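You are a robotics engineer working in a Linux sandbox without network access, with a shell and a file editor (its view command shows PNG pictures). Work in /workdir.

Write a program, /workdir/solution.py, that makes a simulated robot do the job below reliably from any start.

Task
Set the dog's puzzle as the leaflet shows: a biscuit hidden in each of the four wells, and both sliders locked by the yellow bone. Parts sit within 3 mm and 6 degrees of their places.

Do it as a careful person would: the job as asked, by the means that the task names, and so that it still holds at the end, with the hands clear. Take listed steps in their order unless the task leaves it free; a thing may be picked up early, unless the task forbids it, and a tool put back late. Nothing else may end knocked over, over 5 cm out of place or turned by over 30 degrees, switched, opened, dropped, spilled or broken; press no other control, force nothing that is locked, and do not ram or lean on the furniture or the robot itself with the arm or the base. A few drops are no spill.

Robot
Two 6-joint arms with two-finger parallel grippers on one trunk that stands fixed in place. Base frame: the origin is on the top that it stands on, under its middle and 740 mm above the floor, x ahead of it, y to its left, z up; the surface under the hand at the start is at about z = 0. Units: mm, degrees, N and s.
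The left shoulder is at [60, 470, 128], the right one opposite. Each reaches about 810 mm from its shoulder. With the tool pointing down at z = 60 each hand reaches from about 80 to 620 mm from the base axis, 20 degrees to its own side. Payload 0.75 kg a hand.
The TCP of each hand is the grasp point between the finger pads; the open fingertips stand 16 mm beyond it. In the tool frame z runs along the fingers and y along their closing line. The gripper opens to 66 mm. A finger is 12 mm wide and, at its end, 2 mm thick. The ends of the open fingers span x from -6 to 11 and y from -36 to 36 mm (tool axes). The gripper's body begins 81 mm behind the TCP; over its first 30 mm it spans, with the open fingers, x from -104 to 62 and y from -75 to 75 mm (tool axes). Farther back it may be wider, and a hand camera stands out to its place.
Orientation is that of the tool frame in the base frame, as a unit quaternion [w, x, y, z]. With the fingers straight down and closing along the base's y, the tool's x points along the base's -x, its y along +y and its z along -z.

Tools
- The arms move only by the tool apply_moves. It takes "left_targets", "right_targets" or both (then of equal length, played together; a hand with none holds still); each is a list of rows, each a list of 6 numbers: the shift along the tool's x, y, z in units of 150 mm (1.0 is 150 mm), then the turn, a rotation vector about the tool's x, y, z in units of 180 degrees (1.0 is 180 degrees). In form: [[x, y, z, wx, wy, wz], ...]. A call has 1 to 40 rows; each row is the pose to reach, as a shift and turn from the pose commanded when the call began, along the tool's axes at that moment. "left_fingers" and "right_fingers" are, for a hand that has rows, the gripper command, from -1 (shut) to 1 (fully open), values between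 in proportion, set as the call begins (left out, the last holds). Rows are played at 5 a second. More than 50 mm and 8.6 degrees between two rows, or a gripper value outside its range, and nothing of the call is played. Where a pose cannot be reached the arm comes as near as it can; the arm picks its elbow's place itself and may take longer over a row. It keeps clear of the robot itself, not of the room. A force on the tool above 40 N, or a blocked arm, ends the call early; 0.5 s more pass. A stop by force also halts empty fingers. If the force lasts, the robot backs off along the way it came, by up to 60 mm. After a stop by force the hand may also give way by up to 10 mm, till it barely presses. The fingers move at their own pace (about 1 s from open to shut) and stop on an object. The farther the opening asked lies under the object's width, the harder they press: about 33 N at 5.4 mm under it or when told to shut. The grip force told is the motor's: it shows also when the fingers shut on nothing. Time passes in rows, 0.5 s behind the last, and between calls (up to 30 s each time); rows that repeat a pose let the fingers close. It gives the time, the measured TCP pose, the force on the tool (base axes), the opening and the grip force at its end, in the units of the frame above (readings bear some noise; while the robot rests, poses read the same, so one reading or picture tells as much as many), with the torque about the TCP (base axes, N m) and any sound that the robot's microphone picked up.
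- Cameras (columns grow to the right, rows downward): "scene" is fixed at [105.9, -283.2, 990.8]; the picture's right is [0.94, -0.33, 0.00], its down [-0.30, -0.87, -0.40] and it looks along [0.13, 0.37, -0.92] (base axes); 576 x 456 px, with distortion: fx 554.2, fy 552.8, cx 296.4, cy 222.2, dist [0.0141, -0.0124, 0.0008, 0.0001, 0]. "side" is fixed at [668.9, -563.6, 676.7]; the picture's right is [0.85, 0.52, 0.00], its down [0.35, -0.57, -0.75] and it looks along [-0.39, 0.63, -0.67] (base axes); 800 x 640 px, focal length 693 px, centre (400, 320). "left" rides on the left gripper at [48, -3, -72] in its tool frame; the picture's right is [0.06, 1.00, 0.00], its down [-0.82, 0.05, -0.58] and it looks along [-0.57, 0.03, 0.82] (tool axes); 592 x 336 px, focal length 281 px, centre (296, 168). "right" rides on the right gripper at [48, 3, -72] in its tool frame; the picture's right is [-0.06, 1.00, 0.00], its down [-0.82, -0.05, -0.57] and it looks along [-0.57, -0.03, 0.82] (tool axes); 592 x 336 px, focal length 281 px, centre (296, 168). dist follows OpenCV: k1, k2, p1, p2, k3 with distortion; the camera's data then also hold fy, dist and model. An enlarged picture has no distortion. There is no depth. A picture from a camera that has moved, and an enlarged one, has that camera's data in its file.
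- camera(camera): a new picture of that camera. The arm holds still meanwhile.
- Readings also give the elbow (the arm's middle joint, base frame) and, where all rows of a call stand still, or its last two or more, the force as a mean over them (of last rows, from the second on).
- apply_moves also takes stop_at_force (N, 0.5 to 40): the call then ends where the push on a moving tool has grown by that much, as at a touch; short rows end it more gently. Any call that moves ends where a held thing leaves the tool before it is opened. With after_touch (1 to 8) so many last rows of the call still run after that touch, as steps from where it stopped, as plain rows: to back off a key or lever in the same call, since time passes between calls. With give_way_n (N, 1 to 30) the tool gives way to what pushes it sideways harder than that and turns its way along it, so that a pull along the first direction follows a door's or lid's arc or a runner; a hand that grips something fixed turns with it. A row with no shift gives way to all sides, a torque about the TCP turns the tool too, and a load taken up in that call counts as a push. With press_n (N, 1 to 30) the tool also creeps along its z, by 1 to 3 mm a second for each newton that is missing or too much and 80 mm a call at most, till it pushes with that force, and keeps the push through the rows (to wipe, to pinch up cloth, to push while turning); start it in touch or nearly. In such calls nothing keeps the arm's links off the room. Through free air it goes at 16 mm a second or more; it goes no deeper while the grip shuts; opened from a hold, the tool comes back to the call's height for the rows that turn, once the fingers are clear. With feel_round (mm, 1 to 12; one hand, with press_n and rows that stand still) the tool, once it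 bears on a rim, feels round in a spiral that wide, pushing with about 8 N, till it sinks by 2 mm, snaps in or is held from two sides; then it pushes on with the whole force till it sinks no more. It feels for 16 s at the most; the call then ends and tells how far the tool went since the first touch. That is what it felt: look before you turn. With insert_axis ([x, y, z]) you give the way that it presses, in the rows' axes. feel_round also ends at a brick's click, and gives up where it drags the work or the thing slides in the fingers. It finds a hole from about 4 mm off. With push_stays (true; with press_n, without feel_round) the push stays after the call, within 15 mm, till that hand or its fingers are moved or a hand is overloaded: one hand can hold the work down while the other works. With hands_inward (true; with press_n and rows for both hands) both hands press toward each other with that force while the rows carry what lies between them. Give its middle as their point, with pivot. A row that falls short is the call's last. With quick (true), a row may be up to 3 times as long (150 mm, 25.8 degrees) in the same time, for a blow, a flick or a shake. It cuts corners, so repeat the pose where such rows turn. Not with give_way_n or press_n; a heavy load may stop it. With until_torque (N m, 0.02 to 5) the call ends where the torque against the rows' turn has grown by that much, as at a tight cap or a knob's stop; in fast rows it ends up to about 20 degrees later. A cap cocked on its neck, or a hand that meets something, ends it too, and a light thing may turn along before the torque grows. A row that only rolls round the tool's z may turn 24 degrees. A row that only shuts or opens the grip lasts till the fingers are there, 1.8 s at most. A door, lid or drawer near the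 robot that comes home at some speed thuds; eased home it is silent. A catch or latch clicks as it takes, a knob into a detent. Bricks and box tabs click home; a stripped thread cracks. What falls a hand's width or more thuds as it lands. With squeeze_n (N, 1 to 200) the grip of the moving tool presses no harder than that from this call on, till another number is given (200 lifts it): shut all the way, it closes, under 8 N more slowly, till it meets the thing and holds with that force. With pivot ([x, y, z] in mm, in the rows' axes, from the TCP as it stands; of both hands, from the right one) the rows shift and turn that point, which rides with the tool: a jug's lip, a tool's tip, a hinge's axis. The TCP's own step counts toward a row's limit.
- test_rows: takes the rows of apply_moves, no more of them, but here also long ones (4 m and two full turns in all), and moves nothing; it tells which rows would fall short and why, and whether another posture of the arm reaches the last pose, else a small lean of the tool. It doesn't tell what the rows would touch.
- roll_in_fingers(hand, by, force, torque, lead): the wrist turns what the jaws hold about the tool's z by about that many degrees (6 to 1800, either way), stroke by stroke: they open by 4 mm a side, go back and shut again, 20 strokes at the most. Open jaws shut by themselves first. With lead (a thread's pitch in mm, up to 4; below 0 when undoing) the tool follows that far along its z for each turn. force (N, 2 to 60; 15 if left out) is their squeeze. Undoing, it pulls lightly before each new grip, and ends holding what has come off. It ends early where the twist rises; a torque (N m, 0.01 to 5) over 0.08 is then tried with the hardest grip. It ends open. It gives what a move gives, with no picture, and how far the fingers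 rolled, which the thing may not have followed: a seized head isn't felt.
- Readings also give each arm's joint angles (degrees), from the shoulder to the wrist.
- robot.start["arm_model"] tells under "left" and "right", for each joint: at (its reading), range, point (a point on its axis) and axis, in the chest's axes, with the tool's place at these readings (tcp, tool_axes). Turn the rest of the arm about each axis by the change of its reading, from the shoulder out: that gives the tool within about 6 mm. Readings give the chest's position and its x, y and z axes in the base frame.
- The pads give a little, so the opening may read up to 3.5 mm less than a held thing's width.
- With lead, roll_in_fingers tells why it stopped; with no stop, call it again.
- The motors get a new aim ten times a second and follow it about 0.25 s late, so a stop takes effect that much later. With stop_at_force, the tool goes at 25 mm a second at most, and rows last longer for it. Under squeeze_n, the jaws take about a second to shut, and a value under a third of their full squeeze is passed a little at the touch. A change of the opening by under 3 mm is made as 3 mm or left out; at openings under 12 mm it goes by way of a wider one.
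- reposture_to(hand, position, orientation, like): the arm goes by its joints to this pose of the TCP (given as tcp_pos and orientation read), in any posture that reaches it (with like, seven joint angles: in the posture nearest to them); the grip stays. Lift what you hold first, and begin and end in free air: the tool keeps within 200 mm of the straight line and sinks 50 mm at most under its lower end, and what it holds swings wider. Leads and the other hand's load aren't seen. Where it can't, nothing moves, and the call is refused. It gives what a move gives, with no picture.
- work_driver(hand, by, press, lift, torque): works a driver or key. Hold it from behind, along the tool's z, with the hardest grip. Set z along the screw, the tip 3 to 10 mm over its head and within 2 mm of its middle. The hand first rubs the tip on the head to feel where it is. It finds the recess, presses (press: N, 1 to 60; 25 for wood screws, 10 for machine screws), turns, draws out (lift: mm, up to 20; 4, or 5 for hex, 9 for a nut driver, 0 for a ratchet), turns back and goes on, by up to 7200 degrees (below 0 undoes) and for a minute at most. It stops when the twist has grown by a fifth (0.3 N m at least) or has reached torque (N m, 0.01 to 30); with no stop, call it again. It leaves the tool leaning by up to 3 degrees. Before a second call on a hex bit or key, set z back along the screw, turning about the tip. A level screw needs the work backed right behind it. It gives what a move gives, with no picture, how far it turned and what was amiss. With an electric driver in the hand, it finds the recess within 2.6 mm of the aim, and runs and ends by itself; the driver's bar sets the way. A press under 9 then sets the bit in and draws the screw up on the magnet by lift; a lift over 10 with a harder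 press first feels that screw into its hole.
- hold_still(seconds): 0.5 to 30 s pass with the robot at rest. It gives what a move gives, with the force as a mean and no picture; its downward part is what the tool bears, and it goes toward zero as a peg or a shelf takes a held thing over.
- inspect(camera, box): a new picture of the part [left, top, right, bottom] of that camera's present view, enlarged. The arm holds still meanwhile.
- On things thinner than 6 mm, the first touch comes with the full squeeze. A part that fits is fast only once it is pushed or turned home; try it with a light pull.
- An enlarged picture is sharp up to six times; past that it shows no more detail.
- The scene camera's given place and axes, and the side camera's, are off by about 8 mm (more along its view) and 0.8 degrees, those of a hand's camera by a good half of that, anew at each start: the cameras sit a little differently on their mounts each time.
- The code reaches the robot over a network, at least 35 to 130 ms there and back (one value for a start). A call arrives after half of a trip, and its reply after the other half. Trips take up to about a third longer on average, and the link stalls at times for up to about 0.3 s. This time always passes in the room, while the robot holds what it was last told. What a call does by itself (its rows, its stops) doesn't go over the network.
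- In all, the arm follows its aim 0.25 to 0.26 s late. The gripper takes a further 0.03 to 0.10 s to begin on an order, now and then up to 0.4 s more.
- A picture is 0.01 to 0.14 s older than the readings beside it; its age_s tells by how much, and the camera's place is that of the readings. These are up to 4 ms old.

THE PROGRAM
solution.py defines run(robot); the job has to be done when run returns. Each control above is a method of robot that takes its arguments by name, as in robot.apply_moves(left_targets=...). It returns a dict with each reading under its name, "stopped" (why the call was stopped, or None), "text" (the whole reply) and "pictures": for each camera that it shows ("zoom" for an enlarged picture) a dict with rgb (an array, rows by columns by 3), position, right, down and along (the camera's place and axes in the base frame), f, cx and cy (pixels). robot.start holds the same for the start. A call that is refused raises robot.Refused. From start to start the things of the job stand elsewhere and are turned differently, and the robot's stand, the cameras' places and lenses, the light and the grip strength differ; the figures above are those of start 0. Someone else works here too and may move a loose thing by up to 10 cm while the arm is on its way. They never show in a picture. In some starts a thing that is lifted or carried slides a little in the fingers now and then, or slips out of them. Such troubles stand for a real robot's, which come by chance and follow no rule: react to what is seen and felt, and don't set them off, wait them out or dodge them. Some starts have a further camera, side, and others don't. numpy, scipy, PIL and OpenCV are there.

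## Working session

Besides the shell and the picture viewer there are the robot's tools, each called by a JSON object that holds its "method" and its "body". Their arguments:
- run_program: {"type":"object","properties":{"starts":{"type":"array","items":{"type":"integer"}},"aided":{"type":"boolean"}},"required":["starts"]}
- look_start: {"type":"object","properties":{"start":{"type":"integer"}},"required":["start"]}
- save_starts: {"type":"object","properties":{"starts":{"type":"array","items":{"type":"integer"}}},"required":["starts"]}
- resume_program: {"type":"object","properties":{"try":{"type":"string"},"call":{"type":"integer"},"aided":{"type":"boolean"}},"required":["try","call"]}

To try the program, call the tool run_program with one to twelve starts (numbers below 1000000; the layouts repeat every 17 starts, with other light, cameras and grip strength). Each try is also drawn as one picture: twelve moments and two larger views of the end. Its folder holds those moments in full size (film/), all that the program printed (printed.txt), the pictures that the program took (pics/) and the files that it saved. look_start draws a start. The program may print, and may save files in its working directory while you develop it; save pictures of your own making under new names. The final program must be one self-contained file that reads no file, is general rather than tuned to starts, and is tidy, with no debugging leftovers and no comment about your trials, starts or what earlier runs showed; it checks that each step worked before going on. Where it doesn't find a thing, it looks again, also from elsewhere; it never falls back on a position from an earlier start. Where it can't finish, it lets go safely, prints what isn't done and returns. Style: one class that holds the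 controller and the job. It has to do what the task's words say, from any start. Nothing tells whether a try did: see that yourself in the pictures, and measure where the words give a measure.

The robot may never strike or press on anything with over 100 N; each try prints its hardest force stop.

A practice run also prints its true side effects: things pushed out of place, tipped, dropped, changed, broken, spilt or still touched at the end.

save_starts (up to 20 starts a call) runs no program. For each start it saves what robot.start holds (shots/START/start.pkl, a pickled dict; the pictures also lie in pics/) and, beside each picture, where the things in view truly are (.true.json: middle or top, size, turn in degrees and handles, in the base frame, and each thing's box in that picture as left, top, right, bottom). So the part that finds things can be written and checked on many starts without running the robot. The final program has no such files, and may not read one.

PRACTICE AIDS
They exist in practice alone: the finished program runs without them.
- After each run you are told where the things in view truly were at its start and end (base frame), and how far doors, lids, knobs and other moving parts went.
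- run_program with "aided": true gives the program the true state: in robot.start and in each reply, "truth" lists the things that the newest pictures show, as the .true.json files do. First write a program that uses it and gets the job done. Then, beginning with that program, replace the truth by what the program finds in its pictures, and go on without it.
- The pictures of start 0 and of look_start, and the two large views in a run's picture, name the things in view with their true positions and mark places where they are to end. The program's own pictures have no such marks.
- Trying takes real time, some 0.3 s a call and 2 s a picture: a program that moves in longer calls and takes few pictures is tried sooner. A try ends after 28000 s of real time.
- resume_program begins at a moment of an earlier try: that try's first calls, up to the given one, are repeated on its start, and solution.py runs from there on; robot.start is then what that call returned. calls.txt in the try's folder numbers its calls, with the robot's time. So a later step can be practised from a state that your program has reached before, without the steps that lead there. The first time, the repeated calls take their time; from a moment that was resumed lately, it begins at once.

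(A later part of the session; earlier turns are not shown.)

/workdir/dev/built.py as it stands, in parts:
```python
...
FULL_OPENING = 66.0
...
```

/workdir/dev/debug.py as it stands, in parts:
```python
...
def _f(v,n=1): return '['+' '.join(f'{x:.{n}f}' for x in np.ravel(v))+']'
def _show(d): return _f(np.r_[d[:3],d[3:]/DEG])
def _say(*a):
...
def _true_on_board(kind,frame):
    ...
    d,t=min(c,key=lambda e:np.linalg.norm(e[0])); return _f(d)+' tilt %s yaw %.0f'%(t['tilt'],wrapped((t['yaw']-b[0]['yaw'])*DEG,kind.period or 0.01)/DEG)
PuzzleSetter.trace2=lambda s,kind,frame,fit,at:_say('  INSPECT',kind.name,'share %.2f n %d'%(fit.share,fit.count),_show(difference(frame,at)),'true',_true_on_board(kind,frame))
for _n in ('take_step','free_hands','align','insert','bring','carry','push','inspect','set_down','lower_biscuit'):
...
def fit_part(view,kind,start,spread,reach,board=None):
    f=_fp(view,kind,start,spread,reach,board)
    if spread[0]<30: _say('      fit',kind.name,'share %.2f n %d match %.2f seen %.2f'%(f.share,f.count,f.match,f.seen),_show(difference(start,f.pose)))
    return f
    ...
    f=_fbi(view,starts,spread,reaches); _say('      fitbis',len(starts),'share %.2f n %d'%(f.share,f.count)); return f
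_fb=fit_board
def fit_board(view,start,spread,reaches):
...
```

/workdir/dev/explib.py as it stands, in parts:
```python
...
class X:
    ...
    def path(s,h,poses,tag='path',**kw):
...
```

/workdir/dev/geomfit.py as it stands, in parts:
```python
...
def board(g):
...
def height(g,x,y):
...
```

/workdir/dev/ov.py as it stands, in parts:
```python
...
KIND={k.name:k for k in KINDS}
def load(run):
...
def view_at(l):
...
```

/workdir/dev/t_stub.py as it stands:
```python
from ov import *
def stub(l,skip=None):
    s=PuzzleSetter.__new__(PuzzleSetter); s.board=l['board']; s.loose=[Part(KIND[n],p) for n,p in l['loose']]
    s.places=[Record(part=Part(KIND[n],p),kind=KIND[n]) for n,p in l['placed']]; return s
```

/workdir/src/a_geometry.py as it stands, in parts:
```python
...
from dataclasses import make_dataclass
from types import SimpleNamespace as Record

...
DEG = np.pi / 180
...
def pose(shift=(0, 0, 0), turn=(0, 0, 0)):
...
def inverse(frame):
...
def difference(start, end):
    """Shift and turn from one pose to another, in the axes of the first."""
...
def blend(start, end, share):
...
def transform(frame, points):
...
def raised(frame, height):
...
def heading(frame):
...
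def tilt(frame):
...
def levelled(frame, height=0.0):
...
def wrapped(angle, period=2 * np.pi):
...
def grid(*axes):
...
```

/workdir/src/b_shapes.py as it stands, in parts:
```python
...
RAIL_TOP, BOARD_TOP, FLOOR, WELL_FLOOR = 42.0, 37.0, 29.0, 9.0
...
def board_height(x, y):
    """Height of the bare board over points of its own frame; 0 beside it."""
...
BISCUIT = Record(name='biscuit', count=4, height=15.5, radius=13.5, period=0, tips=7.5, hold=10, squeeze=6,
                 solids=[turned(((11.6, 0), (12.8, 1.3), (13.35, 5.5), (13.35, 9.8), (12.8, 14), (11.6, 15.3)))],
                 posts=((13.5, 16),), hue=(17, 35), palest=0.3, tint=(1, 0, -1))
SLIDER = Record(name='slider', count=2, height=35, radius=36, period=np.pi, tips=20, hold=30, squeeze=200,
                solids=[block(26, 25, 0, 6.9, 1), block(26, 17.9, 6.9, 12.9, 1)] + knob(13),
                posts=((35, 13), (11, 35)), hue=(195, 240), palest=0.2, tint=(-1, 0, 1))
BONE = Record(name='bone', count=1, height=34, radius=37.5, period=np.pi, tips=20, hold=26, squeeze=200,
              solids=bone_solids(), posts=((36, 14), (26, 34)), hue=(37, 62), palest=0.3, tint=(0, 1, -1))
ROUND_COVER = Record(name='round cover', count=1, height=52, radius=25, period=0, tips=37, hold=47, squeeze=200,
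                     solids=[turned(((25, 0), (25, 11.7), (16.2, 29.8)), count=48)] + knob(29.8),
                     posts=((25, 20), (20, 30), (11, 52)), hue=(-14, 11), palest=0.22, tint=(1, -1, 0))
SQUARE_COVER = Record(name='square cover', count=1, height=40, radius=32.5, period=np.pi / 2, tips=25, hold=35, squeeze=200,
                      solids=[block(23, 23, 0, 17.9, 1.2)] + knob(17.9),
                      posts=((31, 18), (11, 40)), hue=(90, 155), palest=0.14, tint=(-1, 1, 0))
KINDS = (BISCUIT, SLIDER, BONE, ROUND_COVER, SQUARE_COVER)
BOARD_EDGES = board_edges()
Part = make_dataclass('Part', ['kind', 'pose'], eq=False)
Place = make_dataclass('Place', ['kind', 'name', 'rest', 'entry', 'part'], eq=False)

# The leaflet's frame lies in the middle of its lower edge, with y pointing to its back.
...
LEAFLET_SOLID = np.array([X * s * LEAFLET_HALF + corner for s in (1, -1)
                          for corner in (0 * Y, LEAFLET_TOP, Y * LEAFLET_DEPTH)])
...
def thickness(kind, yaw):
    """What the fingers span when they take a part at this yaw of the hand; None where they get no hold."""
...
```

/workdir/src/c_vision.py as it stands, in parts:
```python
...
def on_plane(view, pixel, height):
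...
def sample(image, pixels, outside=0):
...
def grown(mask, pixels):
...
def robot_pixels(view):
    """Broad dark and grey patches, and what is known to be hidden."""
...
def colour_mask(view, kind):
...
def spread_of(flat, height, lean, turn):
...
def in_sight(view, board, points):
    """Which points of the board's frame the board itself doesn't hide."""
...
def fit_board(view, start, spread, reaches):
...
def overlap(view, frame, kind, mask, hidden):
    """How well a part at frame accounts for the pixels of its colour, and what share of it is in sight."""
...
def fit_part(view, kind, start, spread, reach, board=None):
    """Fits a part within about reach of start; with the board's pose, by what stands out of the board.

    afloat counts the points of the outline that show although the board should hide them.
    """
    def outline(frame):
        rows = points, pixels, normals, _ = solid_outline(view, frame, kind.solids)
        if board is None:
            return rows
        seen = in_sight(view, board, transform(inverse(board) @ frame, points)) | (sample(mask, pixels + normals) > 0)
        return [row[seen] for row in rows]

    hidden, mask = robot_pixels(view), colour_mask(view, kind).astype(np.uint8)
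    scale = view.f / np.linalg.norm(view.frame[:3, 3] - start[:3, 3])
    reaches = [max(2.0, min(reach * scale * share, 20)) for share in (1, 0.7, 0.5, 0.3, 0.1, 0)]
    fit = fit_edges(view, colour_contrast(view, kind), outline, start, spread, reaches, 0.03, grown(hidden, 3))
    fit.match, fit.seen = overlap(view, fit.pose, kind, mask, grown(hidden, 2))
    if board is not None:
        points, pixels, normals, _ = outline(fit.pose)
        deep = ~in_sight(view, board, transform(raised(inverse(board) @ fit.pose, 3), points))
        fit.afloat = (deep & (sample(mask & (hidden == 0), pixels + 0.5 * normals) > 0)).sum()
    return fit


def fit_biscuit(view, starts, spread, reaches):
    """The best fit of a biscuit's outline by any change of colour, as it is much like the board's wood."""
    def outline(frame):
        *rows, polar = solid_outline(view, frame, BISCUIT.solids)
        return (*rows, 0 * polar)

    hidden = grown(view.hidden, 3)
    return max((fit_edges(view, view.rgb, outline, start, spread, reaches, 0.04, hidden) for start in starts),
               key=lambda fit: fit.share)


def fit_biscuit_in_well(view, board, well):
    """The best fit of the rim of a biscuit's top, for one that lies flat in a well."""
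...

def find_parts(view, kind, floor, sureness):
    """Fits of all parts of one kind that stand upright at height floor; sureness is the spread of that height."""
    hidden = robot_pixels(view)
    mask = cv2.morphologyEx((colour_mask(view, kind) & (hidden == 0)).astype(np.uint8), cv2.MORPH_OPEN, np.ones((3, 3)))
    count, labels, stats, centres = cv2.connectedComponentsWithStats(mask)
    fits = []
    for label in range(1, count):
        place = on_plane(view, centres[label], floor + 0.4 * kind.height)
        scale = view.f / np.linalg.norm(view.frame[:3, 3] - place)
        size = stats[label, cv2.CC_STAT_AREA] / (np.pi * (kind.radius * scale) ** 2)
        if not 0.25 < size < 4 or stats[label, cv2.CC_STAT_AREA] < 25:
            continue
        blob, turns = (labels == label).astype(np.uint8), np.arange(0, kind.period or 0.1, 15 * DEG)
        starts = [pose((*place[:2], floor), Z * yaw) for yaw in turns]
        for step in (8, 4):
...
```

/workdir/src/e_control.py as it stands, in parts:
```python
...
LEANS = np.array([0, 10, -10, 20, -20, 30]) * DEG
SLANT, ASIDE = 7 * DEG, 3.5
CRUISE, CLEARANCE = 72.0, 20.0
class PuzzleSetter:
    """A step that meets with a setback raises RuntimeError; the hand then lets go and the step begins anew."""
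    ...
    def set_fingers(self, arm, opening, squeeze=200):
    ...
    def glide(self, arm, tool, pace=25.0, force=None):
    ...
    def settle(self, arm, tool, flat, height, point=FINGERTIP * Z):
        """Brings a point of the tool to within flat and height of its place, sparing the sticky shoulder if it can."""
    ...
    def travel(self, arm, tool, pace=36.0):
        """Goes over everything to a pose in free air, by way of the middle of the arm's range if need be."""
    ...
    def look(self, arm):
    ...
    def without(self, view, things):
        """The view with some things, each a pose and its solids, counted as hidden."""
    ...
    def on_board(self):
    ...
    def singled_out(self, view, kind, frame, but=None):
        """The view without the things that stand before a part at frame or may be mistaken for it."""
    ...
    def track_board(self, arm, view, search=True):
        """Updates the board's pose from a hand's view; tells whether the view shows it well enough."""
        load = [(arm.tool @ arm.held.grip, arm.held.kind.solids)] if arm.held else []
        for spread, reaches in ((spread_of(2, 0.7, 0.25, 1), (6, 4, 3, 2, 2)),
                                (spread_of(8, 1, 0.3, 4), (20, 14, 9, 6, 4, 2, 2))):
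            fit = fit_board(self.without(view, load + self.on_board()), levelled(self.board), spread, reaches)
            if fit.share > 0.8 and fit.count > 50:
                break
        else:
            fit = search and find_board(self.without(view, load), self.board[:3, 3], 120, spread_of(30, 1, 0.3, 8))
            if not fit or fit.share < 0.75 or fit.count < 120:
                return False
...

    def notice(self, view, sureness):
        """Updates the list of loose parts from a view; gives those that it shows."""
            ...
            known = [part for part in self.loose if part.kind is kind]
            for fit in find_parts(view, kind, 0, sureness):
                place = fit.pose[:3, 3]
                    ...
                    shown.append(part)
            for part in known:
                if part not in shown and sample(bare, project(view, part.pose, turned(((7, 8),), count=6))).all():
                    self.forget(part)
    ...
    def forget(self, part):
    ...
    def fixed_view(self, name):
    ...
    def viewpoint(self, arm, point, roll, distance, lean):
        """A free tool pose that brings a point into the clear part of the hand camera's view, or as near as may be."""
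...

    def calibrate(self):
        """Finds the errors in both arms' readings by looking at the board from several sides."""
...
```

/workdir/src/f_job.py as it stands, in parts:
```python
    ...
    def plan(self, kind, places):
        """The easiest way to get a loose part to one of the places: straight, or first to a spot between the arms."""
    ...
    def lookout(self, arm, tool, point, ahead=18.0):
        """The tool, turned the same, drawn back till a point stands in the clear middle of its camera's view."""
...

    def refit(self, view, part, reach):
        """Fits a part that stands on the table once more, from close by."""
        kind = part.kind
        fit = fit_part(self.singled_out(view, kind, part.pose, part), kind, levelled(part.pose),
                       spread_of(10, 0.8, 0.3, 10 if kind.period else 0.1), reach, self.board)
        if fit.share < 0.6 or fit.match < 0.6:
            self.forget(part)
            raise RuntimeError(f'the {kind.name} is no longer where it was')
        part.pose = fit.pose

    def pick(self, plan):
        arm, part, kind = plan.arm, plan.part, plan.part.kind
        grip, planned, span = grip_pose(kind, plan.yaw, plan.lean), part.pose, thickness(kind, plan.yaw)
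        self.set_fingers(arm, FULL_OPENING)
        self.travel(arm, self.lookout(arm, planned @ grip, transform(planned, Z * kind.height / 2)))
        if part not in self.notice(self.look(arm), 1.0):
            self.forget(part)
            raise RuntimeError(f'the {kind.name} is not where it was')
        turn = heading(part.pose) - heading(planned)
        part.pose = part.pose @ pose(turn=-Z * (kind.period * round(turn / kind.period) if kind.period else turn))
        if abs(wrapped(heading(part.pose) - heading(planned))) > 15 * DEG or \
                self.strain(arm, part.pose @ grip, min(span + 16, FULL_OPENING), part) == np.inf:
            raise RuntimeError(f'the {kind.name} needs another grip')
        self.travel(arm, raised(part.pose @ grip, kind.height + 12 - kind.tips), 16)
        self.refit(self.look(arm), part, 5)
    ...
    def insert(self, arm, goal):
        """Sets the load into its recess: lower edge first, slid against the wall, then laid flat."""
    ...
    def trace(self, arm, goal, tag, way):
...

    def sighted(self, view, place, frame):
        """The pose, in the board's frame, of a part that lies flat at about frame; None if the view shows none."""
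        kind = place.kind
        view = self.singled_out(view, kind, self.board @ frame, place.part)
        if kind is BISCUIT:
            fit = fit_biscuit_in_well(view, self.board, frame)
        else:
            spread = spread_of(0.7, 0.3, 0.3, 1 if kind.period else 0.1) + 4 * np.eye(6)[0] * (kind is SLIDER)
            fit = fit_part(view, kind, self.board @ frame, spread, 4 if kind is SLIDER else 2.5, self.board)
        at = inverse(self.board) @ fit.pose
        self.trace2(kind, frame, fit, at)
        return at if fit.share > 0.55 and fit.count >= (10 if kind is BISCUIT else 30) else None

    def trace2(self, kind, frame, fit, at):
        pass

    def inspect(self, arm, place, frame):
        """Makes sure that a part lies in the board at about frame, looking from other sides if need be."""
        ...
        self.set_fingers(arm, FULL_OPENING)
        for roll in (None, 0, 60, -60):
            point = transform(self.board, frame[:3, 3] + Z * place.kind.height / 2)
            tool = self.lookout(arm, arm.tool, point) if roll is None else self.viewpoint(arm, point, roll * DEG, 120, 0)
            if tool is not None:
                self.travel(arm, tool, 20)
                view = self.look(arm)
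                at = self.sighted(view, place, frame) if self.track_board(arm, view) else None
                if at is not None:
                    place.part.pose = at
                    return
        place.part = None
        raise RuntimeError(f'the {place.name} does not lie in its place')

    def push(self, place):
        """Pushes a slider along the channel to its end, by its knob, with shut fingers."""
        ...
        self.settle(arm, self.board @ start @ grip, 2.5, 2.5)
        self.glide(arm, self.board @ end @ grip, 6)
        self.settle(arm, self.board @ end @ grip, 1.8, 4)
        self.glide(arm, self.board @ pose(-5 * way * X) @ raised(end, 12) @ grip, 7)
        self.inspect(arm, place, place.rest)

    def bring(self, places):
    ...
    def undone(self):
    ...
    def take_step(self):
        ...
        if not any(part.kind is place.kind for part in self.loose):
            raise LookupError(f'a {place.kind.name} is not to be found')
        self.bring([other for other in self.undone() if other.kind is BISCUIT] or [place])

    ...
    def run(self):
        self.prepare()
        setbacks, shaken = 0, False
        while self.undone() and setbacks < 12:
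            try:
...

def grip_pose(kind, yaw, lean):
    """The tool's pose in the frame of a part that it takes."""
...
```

View /workdir/pics/m.png

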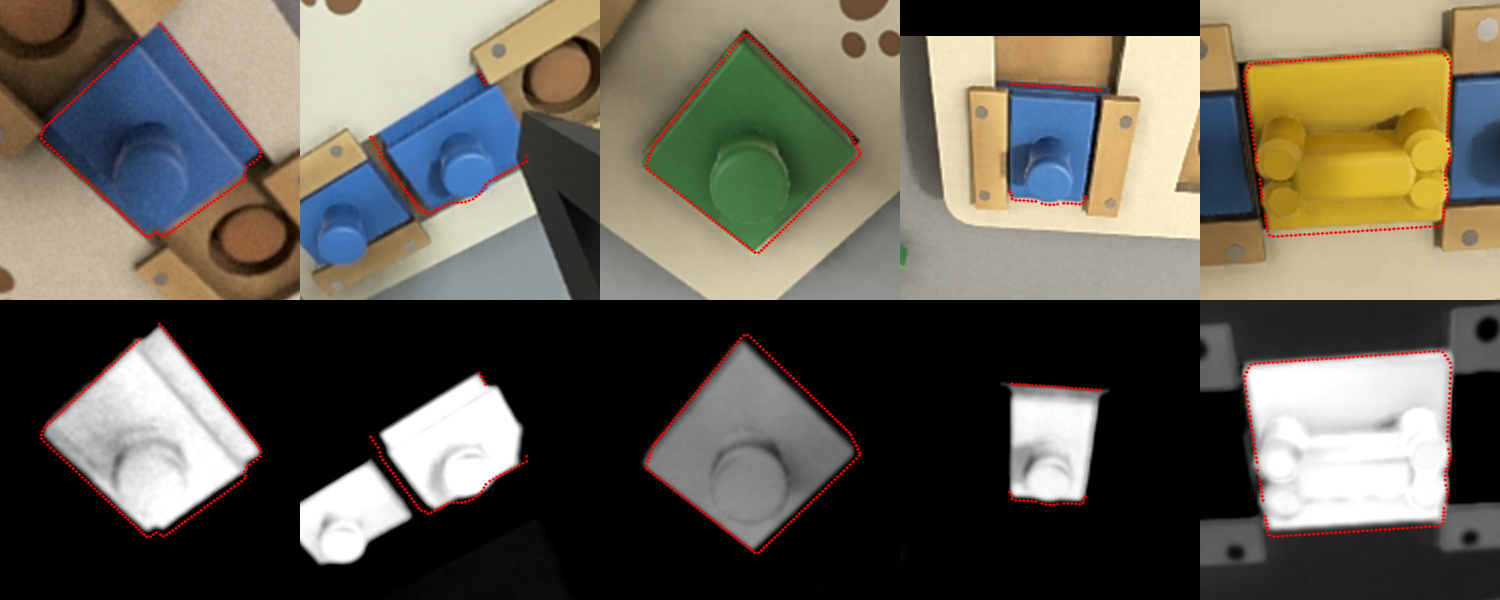

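```bash
cd /workdir && python3 - <<'EOF'
p='src/c_vision.py'; s=open(p).read()
s=s.replace('''    afloat counts the points of the outline that show although the board should hide them.
''','''    hug is the share of its outline with its colour inside and none outside; afloat counts the points of the outline
    that show although the board should hide them.
''')
old=s[s.index("    if board is not None:\n        points, pixels, normals, _ = outline(fit.pose)"):s.index('def fit_biscuit(')]
new='''    points, pixels, normals, _ = outline(fit.pose)
    fit.hug = fit.afloat = 0
    if fit.count:
        inside, brink, outside = (sample(mask, pixels + depth * normals) > 0 for depth in (3.5, 0.5, -3.5))
        free = sample(grown(hidden, 3), pixels, 1) == 0
        fit.hug = (inside & ~outside & free).sum() / max(free.sum(), 1)
        if board is not None:
            fit.afloat = (brink & free & ~in_sight(view, board, transform(raised(inverse(board) @ fit.pose, 3), points))).sum()
    return fit


'''
s=s.replace(old,new)
old=s[s.index("def find_parts("):]
new='''def blobs(view, kind, floor):
    """The patches of a kind's colour that are about as large as such a part, each with the place that it shows."""
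    mask = (colour_mask(view, kind) & (robot_pixels(view) == 0)).astype(np.uint8)
    count, labels, stats, centres = cv2.connectedComponentsWithStats(cv2.morphologyEx(mask, cv2.MORPH_OPEN, np.ones((3, 3))))
    found = []
    for label in range(1, count):
        place, area = on_plane(view, centres[label], floor + 0.4 * kind.height), stats[label, cv2.CC_STAT_AREA]
        distance = np.linalg.norm(view.frame[:3, 3] - place)
        if 0.2 < area / (np.pi * (kind.radius * view.f / distance) ** 2) < 4 and area >= 25 and \\
                distance < 0.22 * view.f * kind.radius and -150 < place[0] < 800 and abs(place[1]) < 650:
            found.append(((labels == label).astype(np.uint8), place))
    return found


def find_parts(view, kind, sureness):
    """Fits of all parts of one kind that stand upright on the table; sureness is the spread of the table's height."""
    hidden, fits = robot_pixels(view), []
    for blob, place in blobs(view, kind, 0):
        starts = [pose((*place[:2], 0), Z * yaw) for yaw in np.arange(0, kind.period or 0.1, 15 * DEG)]
        for step in (8, 4):
            starts = sorted(starts, key=lambda frame: -overlap(view, frame, kind, blob, hidden)[0])[:4]
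            starts = [pose((*shift, 0)) @ frame for frame in starts for shift in grid(*[(-step, 0, step)] * 2)]
        starts = sorted(starts, key=lambda frame: -overlap(view, frame, kind, blob, hidden)[0])
        other = next((frame for frame in starts if abs(wrapped(heading(frame) - heading(starts[0]), np.pi)) > 0.6), None)
        spread = spread_of(30, sureness, 0.3, 30 if kind.period else 0.1)
        fit = max((fit_part(view, kind, frame, spread, 6) for frame in (starts[0], other) if frame is not None),
                  key=lambda fit: fit.match + fit.share)
        if min(fit.match, fit.share) > 0.6 and fit.match + fit.share > 1.45 and fit.seen > 0.45:
            fits.append(fit)
    return fits


def clearance(kind, frame, board):
    """How high a part at frame is over the table or the board."""
    x, y, z = transform(inverse(board) @ frame, kind.skin).T
    return (z - board_height(x, y)).min()


def find_stray(view, kind, board):
    """The best fit of a part that lies in any way on the table or the board, or None."""
    hidden, eye, fits = robot_pixels(view), view.frame[:3, 3], []
    yaws, middle = np.arange(0, 360, 20) * DEG, 0.35 * kind.height * Z
    turns = [pose(turn=Z * yaw) @ pose(turn=X * tip * DEG) @ pose(turn=Z * spin) @ pose(-middle) for yaw in yaws
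             for tip in kind.tippings for spin in np.arange(0, kind.period or 0.1, np.pi / 2)]
    for blob, place in blobs(view, kind, FLOOR / 2):
        ray, starts = (place - eye) / (eye[2] - place[2]), []
        for turn in turns:
            frame = pose(eye + ray * (eye[2] - 85)) @ turn
            for _ in range(5):
                frame = pose(ray * max(0.8 * clearance(kind, frame, board), -3)) @ frame
            starts.append(frame)
        starts.sort(key=lambda frame: -overlap(view, frame, kind, blob, hidden)[0])
        fits += [fit_part(view, kind, frame, spread_of(8, 8, 15, 15), 7, board) for frame in starts[:16]]
    fits = [fit for fit in fits if min(fit.hug, fit.match) > 0.7 and fit.share > 0.6 and fit.seen > 0.5
            and abs(clearance(kind, fit.pose, board)) < 9]
    return max(fits, key=lambda fit: fit.match + fit.share + fit.hug, default=None)
'''
s=s.replace(old,new); open(p,'w').write(s)

p='src/b_shapes.py'; s=open(p).read()
s=s.replace('''KINDS = (BISCUIT, SLIDER, BONE, ROUND_COVER, SQUARE_COVER)
''','''KINDS = (BISCUIT, SLIDER, BONE, ROUND_COVER, SQUARE_COVER)
for _k in KINDS:
    _k.skin = np.vstack([np.vstack([v, (v + v[::-1] * (1, 1, 0) + v * (0, 0, 1)) / 2]) for v in _k.solids]) * (0.92, 0.92, 1)
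    _k.tippings = (0, 15, 35, 60, 90) if _k is BISCUIT else (0, 15, 35, 60, 90, 120, 150, 180)
''')
open(p,'w').write(s)

p='src/e_control.py'; s=open(p).read()
old=s[s.index("            for fit in find_parts(view, kind, 0, sureness):"):s.index("            for part in known:\n                if part not in shown")]
new='''            for fit in find_parts(view, kind, sureness):
                part = next((part for part in known if np.linalg.norm((part.pose - fit.pose)[:2, 3]) < 22), None)
                if part is None:
                    part = Part(kind, fit.pose)
                    self.loose.append(part)
                part.pose = fit.pose
                shown.append(part)
'''
s=s.replace(old,new)
s=s.replace('''        for spread, reaches in ((spread_of(2, 0.7, 0.25, 1), (6, 4, 3, 2, 2)),
                                (spread_of(8, 1, 0.3, 4), (20, 14, 9, 6, 4, 2, 2))):
            fit = fit_board(self.without(view, load + self.on_board()), levelled(self.board), spread, reaches)
            if fit.share > 0.8 and fit.count > 50:
''','''        for spread, reaches, least in ((spread_of(2, 0.7, 0.25, 1), (6, 4, 3, 2, 2), 0.8),
                                       (spread_of(8, 1, 0.3, 4), (20, 14, 9, 6, 4, 2, 2), 0.68)):
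            fit = fit_board(self.without(view, load + self.on_board()), levelled(self.board), spread, reaches)
            if fit.share > least and fit.count > 50:
''').replace("if not fit or fit.share < 0.75 or fit.count < 120:","if not fit or fit.share < 0.68 or fit.count < 120:")
s=s.replace('''    def calibrate(self):''','''    def views_of(self, point, rolls=(0,)):
        """Yields a hand and its view of a point, from each of these sides that a hand gets to."""
        for roll in rolls:
            tools = [(arm, self.viewpoint(arm, point, roll * DEG, 125, 0)) for arm in self.arms]
            tools = [(arm, tool) for arm, tool in tools if tool is not None]
            if tools:
                arm, tool = min(tools, key=lambda entry: np.linalg.norm(entry[1][:2, 3] - point[:2]) + 40 * entry[0].parked)
                self.travel(arm, tool)
                self.set_fingers(arm, FULL_OPENING)
                yield arm, self.look(arm)

    def unexplained(self, view, kind):
        """The view without the leaflet and the known parts of a kind."""
        things = [(at, other.solids) for other, at in self.things() if other is kind]
        return self.without(view, things + ([(self.leaflet.pose, [LEAFLET_SOLID])] if self.leaflet else []))

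    def search(self, kind):
        """Looks with the hands for a part that doesn't stand in plain sight: where its colour shows, then all round."""
        points = [place for name in self.cameras
                  for _, place in blobs(self.unexplained(self.fixed_view(name), kind), kind, FLOOR / 2)]
        points += [transform(self.board, BOARD_TOP * Z), *grid((380, 220, 60), (-300, -130, 130, 300), (0,))]
        for index, point in enumerate(points):
            if any(np.linalg.norm(point[:2] - other[:2]) < 40 for other in points[:index]):
                continue
            for arm, view in self.views_of(point, (0, 50)):
                self.track_board(arm, view, search=False)
                if not any(part.kind is kind for part in self.notice(view, 1.0)):
                    fit = find_stray(self.unexplained(view, kind), kind, self.board)
                    if fit:
                        self.loose.append(Part(kind, fit.pose))
                if any(part.kind is kind for part in self.loose):
                    return
        raise LookupError(f'a {kind.name} is not to be found')

    def calibrate(self):''')
open(p,'w').write(s)

p='src/f_job.py'; s=open(p).read()
s=s.replace("ASIDE","ASIDE")
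old=s[s.index("    def refit(self"):s.index("        turn = heading(part.pose) - heading(planned)")]
new='''    def refit(self, view, part, reach):
        """Fits a loose part once more, from close by."""
        kind, start, spread = part.kind, part.pose, spread_of(6, 6, 6, 6)
        if standing(part):
            start, spread = levelled(part.pose), spread_of(10, 0.8, 0.3, 10 if kind.period else 0.1)
        fit = fit_part(self.singled_out(view, kind, part.pose, part), kind, start, spread, reach, self.board)
        if fit.share < 0.6 or max(fit.match, fit.hug) < 0.7:
            self.forget(part)
            raise RuntimeError(f'the {kind.name} is no longer where it was')
        part.pose = fit.pose

    def pick(self, plan):
        arm, part, kind = plan.arm, plan.part, plan.part.kind
        grip, planned, span = grip_pose(kind, plan.yaw, plan.lean), part.pose, thickness(kind, plan.yaw)
        self.set_fingers(arm, FULL_OPENING)
        self.travel(arm, self.lookout(arm, planned @ grip, transform(planned, Z * kind.height / 2)))
        view = self.look(arm)
        if not standing(part):
            self.track_board(arm, view, search=False)
            self.refit(view, part, 7)
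        elif part not in self.notice(view, 1.0):
            self.forget(part)
            raise RuntimeError(f'the {kind.name} is not where it was')
'''
s=s.replace(old,new)
s=s.replace("""        turn = heading(part.pose) - heading(planned)
        part.pose = part.pose @ pose(turn=-Z * (kind.period * round(turn / kind.period) if kind.period else turn))
        if abs(wrapped(heading(part.pose) - heading(planned))) > 15 * DEG or \\
""","""        turn = heading(inverse(planned) @ part.pose)
        part.pose = part.pose @ pose(turn=-Z * (kind.period * round(turn / kind.period) if kind.period else turn))
        if np.linalg.norm(difference(planned, part.pose)[3:]) > 15 * DEG or \\
""")
old=s[s.index("    def sighted(self"):s.index("    def trace2(")]
new='''    def sighted(self, view, place, frame):
        """The pose, in the board's frame, of a part that lies flat at about frame; None if the view shows none."""
        kind = place.kind
        view = self.singled_out(view, kind, self.board @ frame, place.part)
        if kind is BISCUIT:
            fit = fit_biscuit_in_well(view, self.board, frame)
            self.trace2(kind, frame, fit, inverse(self.board) @ fit.pose)
            return inverse(self.board) @ fit.pose if fit.share > 0.55 and fit.count >= 10 else None
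        spread = spread_of(0.7, 0.3, 0.3, 1 if kind.period else 0.1) + 3 * np.eye(6)[0] * (kind is SLIDER)
        fit = max((fit_part(view, kind, self.board @ frame @ pose(X * shift), spread, 2.5, self.board)
                   for shift in ((0, -5, 5, -10, 10) if kind is SLIDER else (0,))), key=lambda fit: fit.hug + fit.share)
        at, miss = inverse(self.board) @ fit.pose, difference(self.board @ frame, fit.pose)
        self.trace2(kind, frame, fit, at)
        sunk = fit.afloat < 12 or kind is SLIDER and abs(at[0, 3]) > 5
        return at if fit.hug > 0.75 and fit.count >= 20 and sunk and abs(miss[1]) < 2.2 and abs(miss[2]) < 1.5 else None

'''
s=s.replace(old,new)
old=s[s.index("        for roll in (None, 0, 60, -60):"):s.index("    def push(self")]
new='''        point = transform(self.board, frame[:3, 3] + Z * place.kind.height / 2)
        self.travel(arm, self.lookout(arm, arm.tool, point), 20)
        for arm, view in chain([(arm, self.look(arm))], self.views_of(point, (0, 60))):
            at = self.sighted(view, place, frame) if self.track_board(arm, view) else None
            if at is not None:
                place.part.pose = at
                return
        place.part = None
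        raise RuntimeError(f'the {place.name} does not lie in its place')

'''
s=s.replace(old,new)
s=s.replace('''        self.glide(arm, self.board @ end @ grip, 6)
        self.settle(arm, self.board @ end @ grip, 1.8, 4)
        self.glide(arm, self.board @ pose(-5 * way * X) @ raised(end, 12) @ grip, 7)
        self.inspect(arm, place, place.rest)
''','''        for share in (0.45, 1):
            before, stop = self.board, blend(start, end, share)
            self.glide(arm, self.board @ stop @ grip, 6)
            self.track_board(arm, self.look(arm), search=False)
            if np.linalg.norm(difference(before, self.board)[:2]) > 6:
                break
        else:
            self.settle(arm, self.board @ end @ grip, 1.8, 4)
        self.glide(arm, pose(self.board[:3, :3] @ (-5 * way, 0, 12)) @ arm.tool, 7)
        self.inspect(arm, place, place.rest)
''')
s=s.replace('''            raise LookupError(f'a {place.kind.name} is not to be found')
''','''            self.search(place.kind)
''')
s=s.replace('''def grip_pose(''','''def standing(part):
    """Whether a loose part stands upright on the table."""
    return tilt(part.pose) < 4 * DEG and part.pose[2, 3] < 12


def grip_pose(''')
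open(p,'w').write(s)
p='src/e_control.py'; s=open(p).read()
s=s.replace("SLANT, ASIDE = 7 * DEG, 3.5","SLANT, ASIDE = 7 * DEG, 4.5"); open(p,'w').write(s)
p='src/a_geometry.py'; s=open(p).read()
s=s.replace("from types","from itertools import chain\nfrom types"); open(p,'w').write(s)
p='dev/debug.py'; s=open(p).read()
s=s.replace("'share %.2f n %d'%(fit.share,fit.count),_show(difference(frame,at))","'share %.2f n %d hug %.2f afloat %d'%(fit.share,fit.count,getattr(fit,'hug',0),getattr(fit,'afloat',0)),_show(difference(frame,at))")
s=s.replace("if spread[0]<30: _say('      fit'","if spread[0]<30 and spread[0]!=8 and spread[2]!=0.3: _say('      fit'")
s=s.replace("_fb=fit_board","""_fs=find_stray
def find_stray(view,kind,board):
    f=_fs(view,kind,board); _say('NOTE stray',kind.name,f and (_f(f.pose[:3,3]),'tilt %.0f share %.2f match %.2f hug %.2f'%(tilt(f.pose)/DEG,f.share,f.match,f.hug)),'true',_true_on_board(kind,inverse(board)@f.pose) if f else ''); return f
_fb=fit_board""")
open(p,'w').write(s)
EOF
cat > dev/t_seat.py <<'EOF'
from ov import *
from t_stub import stub
R=[]
def tr(s,kind,frame,fit,at): s.last=(fit.share,fit.count,fit.hug,fit.afloat,*difference(frame,at)[:3])
PuzzleSetter.trace2=tr
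for run in sorted(sum((glob.glob(f'/workdir/runs/{a}') for a in sys.argv[1:]),[])):
    run=run.split('/')[-1]; L,m=load(run); lines=open(f'/workdir/runs/{run}/trace.txt').read().splitlines()
    for line in lines:
        if ('INSPECT' not in line or 'biscuit' in line): continue
        c=int(line.split()[0]); l=L[c]; v,im=view_at(l); s=stub(l)
        s.track_board(Record(held=None),v)
        name=line.split('INSPECT ')[1].split(' share')[0]; kind=KIND[name]; pl=[p for p in s.places if p.kind is kind][-1]
        at=s.sighted(v,pl,pl.part.pose); R.append(s.last)
        if at is None or 'tilt 0' not in line: print(at is not None,run,c,kind.name,np.array(s.last),line.split('true')[1])
print(np.percentile(R,[0,5,10,50,95,100],axis=0))
EOF
python3 dev/t_seat.py '013_*' '014_*'; cat > /tmp/t.py <<'EOF'
import sys; sys.path.insert(0,'/workdir/dev')
from ov import *
from t_stub import stub
L,m=load('014_start15'); ims=[]
for c in (279,294,296,298,300):
    l=L[c]; v,im=view_at(l); s=stub(l); s.leaflet=None; s.places.pop(); s.track_board(Record(held=None),v); t=time.time()
    f=find_stray(s.unexplained(v,SLIDER),SLIDER,s.board)
    print(c,f and (transform(inverse(s.board)@f.pose,Z*17.5)-(0,-40,46.5),tilt(f.pose)/DEG,heading(inverse(s.board)@f.pose)/DEG,f.share,f.match,f.hug),time.time()-t)
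EOF
python3 /tmp/t.py
```

```text
False 013_start1 361 round cover [ 0.89 93.00  0.66  0.00 -0.20  0.39  0.04]  [-0.4 0.9 0.0] tilt 0 yaw -0
False 013_start2 326 round cover [ 1.00 86.00  0.73  0.00  0.26  0.48 -0.12]  [0.3 -0.0 0.0] tilt 0 yaw -0
False 013_start3 319 round cover [  0.81  71.00   0.62   0.00   0.09   0.84   0.01]  [0.0 0.9 -0.0] tilt 0 yaw 0
False 013_start4 339 round cover [  0.93  92.00   0.64   0.00   0.14   0.50   0.19]  [0.0 1.0 0.0] tilt 0 yaw -0
False 013_start5 371 square cover [ 0.61 65.00  0.68  0.00  0.34 -1.05 -0.10]  [0.5 -1.1 0.0] tilt 0 yaw 0
False 013_start6 321 round cover [ 0.93 97.00  0.42  0.00  0.10 -0.28  0.09]  [-0.1 -1.3 0.0] tilt 0 yaw 0
False 014_start1 362 round cover [ 0.85 83.00  0.65  0.00 -0.05  0.49  0.07]  [-0.4 0.9 0.0] tilt 0 yaw -0
False 014_start14 375 round cover [ 0.92 93.00  0.57  0.00 -0.59  0.18  0.12]  [-1.0 0.1 0.0] tilt 0 yaw 0
False 014_start15 279 slider [ 0.52 45.00  0.53 41.00 -1.07 -0.67 -0.08]  [0.7 -5.2 4.5] tilt 11 yaw 1
False 014_start15 294 slider [ 0.07  4.00  0.02  6.00  0.89 -0.16 -0.01]  [-51.3 -9.6 5.5] tilt 11 yaw -19
False 014_start15 296 slider [ 0.00  0.00  0.00  0.00  0.00 -0.00  0.00]  [-51.3 -9.6 5.5] tilt 11 yaw -19
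False 014_start15 298 slider [ 0.00  0.00  0.00  0.00  0.00 -0.00  0.00]  [-51.3 -9.6 5.5] tilt 11 yaw -19
False 014_start15 300 slider [ 0.00  0.00  0.00  0.00 -0.00  0.00  0.00]  [-51.3 -9.6 5.5] tilt 11 yaw -19
False 014_start16 320 round cover [  0.85 105.00   0.39   0.00  -0.85  -0.03   0.05]  [-1.5 -0.9 0.0] tilt 0 yaw -0
False 014_start2 339 round cover [ 0.98 87.00  0.74  0.00  0.18  0.74 -0.19]  [-0.7 -0.2 0.0] tilt 0 yaw -0
False 014_start7 340 round cover [ 0.86 96.00  0.67  0.00 -0.01  0.17  0.14]  [-0.2 0.9 0.0] tilt 0 yaw 0
[[  0.00   0.00   0.00   0.00  -3.91  -1.21  -0.76]
 [  0.53  30.30   0.54   0.00  -1.89  -0.83  -0.57]
 [  0.66  43.80   0.68   0.00  -1.06  -0.67  -0.43]
 [  0.92  85.00   0.98   0.00   0.10  -0.00  -0.11]
 [  1.00 157.70   1.00  18.00   2.01   0.89   0.33]
 [  1.00 160.00   1.00  41.00   5.16   1.35   0.51]]
279 (array([  1.38, -17.99,   2.21]), np.float64(169.55178026462784), np.float64(-16.91287462983763), np.float64(0.925531914893617), np.float64(0.958578099111312), np.float64(0.8947368421052632)) 0.5362701416015625
294 (array([ 4.01, -9.76,  4.65]), np.float64(11.402265585513527), np.float64(160.4993379072638), np.float64(0.9278350515463918), np.float64(0.9786057692307693), np.float64(0.9896907216494846)) 0.5463948249816895
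296 None 0.5360212326049805
298 (array([  2.16, -10.51,   4.23]), np.float64(10.1294937809777), np.float64(161.19549911798293), np.float64(1.0), np.float64(0.9870643190801294), np.float64(1.0)) 0.5202107429504395
300 None 0.010618925094604492
```

```bash
cd /workdir && python3 - <<'EOF'
p='src/f_job.py'; s=open(p).read()
s=s.replace("        return at if fit.hug > 0.75 and fit.count >= 20 and sunk and","        shown = max(fit.hug, fit.share) > 0.65 and fit.count >= 20\n        return at if shown and sunk and")
s=s.replace("""        setbacks, shaken = 0, False
        while self.undone() and setbacks < 12:""","""        setbacks, shaken = 0, False
        while self.undone() and setbacks < 14:""")
open(p,'w').write(s)
p='src/c_vision.py'; s=open(p).read()
old=s[s.index("    yaws, middle = np.arange(0, 360, 20)"):]
new='''    spins = [pose(turn=Z * spin) @ pose(-0.35 * kind.height * Z) for spin in np.arange(0, kind.period or 0.1, np.pi / 2)]

    def dropped(turn, ray):
        frame = pose(eye + ray * (eye[2] - 85)) @ turn
        for _ in range(5):
            frame = pose(ray * max(0.8 * clearance(kind, frame, board), -3)) @ frame
        return frame

    for blob, place in blobs(view, kind, FLOOR / 2):
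        for tip in kind.tippings:
            starts = [dropped(pose(turn=Z * yaw) @ pose(turn=X * tip * DEG) @ spin, (place - eye) / (eye[2] - place[2]))
                      for yaw in np.arange(0, 360, 20) * DEG for spin in spins]
            starts.sort(key=lambda frame: -overlap(view, frame, kind, blob, hidden)[0])
            fits += [fit_part(view, kind, frame, spread_of(8, 8, 15, 15), 7, board) for frame in starts[:4]]
    fits = [fit for fit in fits if fit.match > 0.7 and fit.share > 0.6 and fit.seen > 0.5
            and abs(clearance(kind, fit.pose, board)) < 9]
    return max(fits, key=lambda fit: 2 * fit.match + fit.share - 0.06 * tilt(fit.pose), default=None)
'''
s=s.replace(old,new); open(p,'w').write(s)
EOF
python3 /tmp/t.py; python3 build.py dev/debug.py
```

```text
279 (array([ 0.26, -5.03,  4.79]), np.float64(5.401736641945445), np.float64(90.22370075197149), np.float64(0.9797979797979798), np.float64(0.9790672618131445), np.float64(1.0)) 0.90726637840271
294 (array([ 4.00, -9.80,  4.70]), np.float64(11.340506876452682), np.float64(-19.522946329070717), np.float64(0.9278350515463918), np.float64(0.9782660902977905), np.float64(0.9896907216494846)) 0.9135208129882812
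296 None 0.8775382041931152
298 (array([  2.16, -10.51,   4.23]), np.float64(10.1294937809777), np.float64(161.19549911798293), np.float64(1.0), np.float64(0.9870643190801294), np.float64(1.0)) 0.8119616508483887
300 None 0.000993967056274414
1650 lines
```

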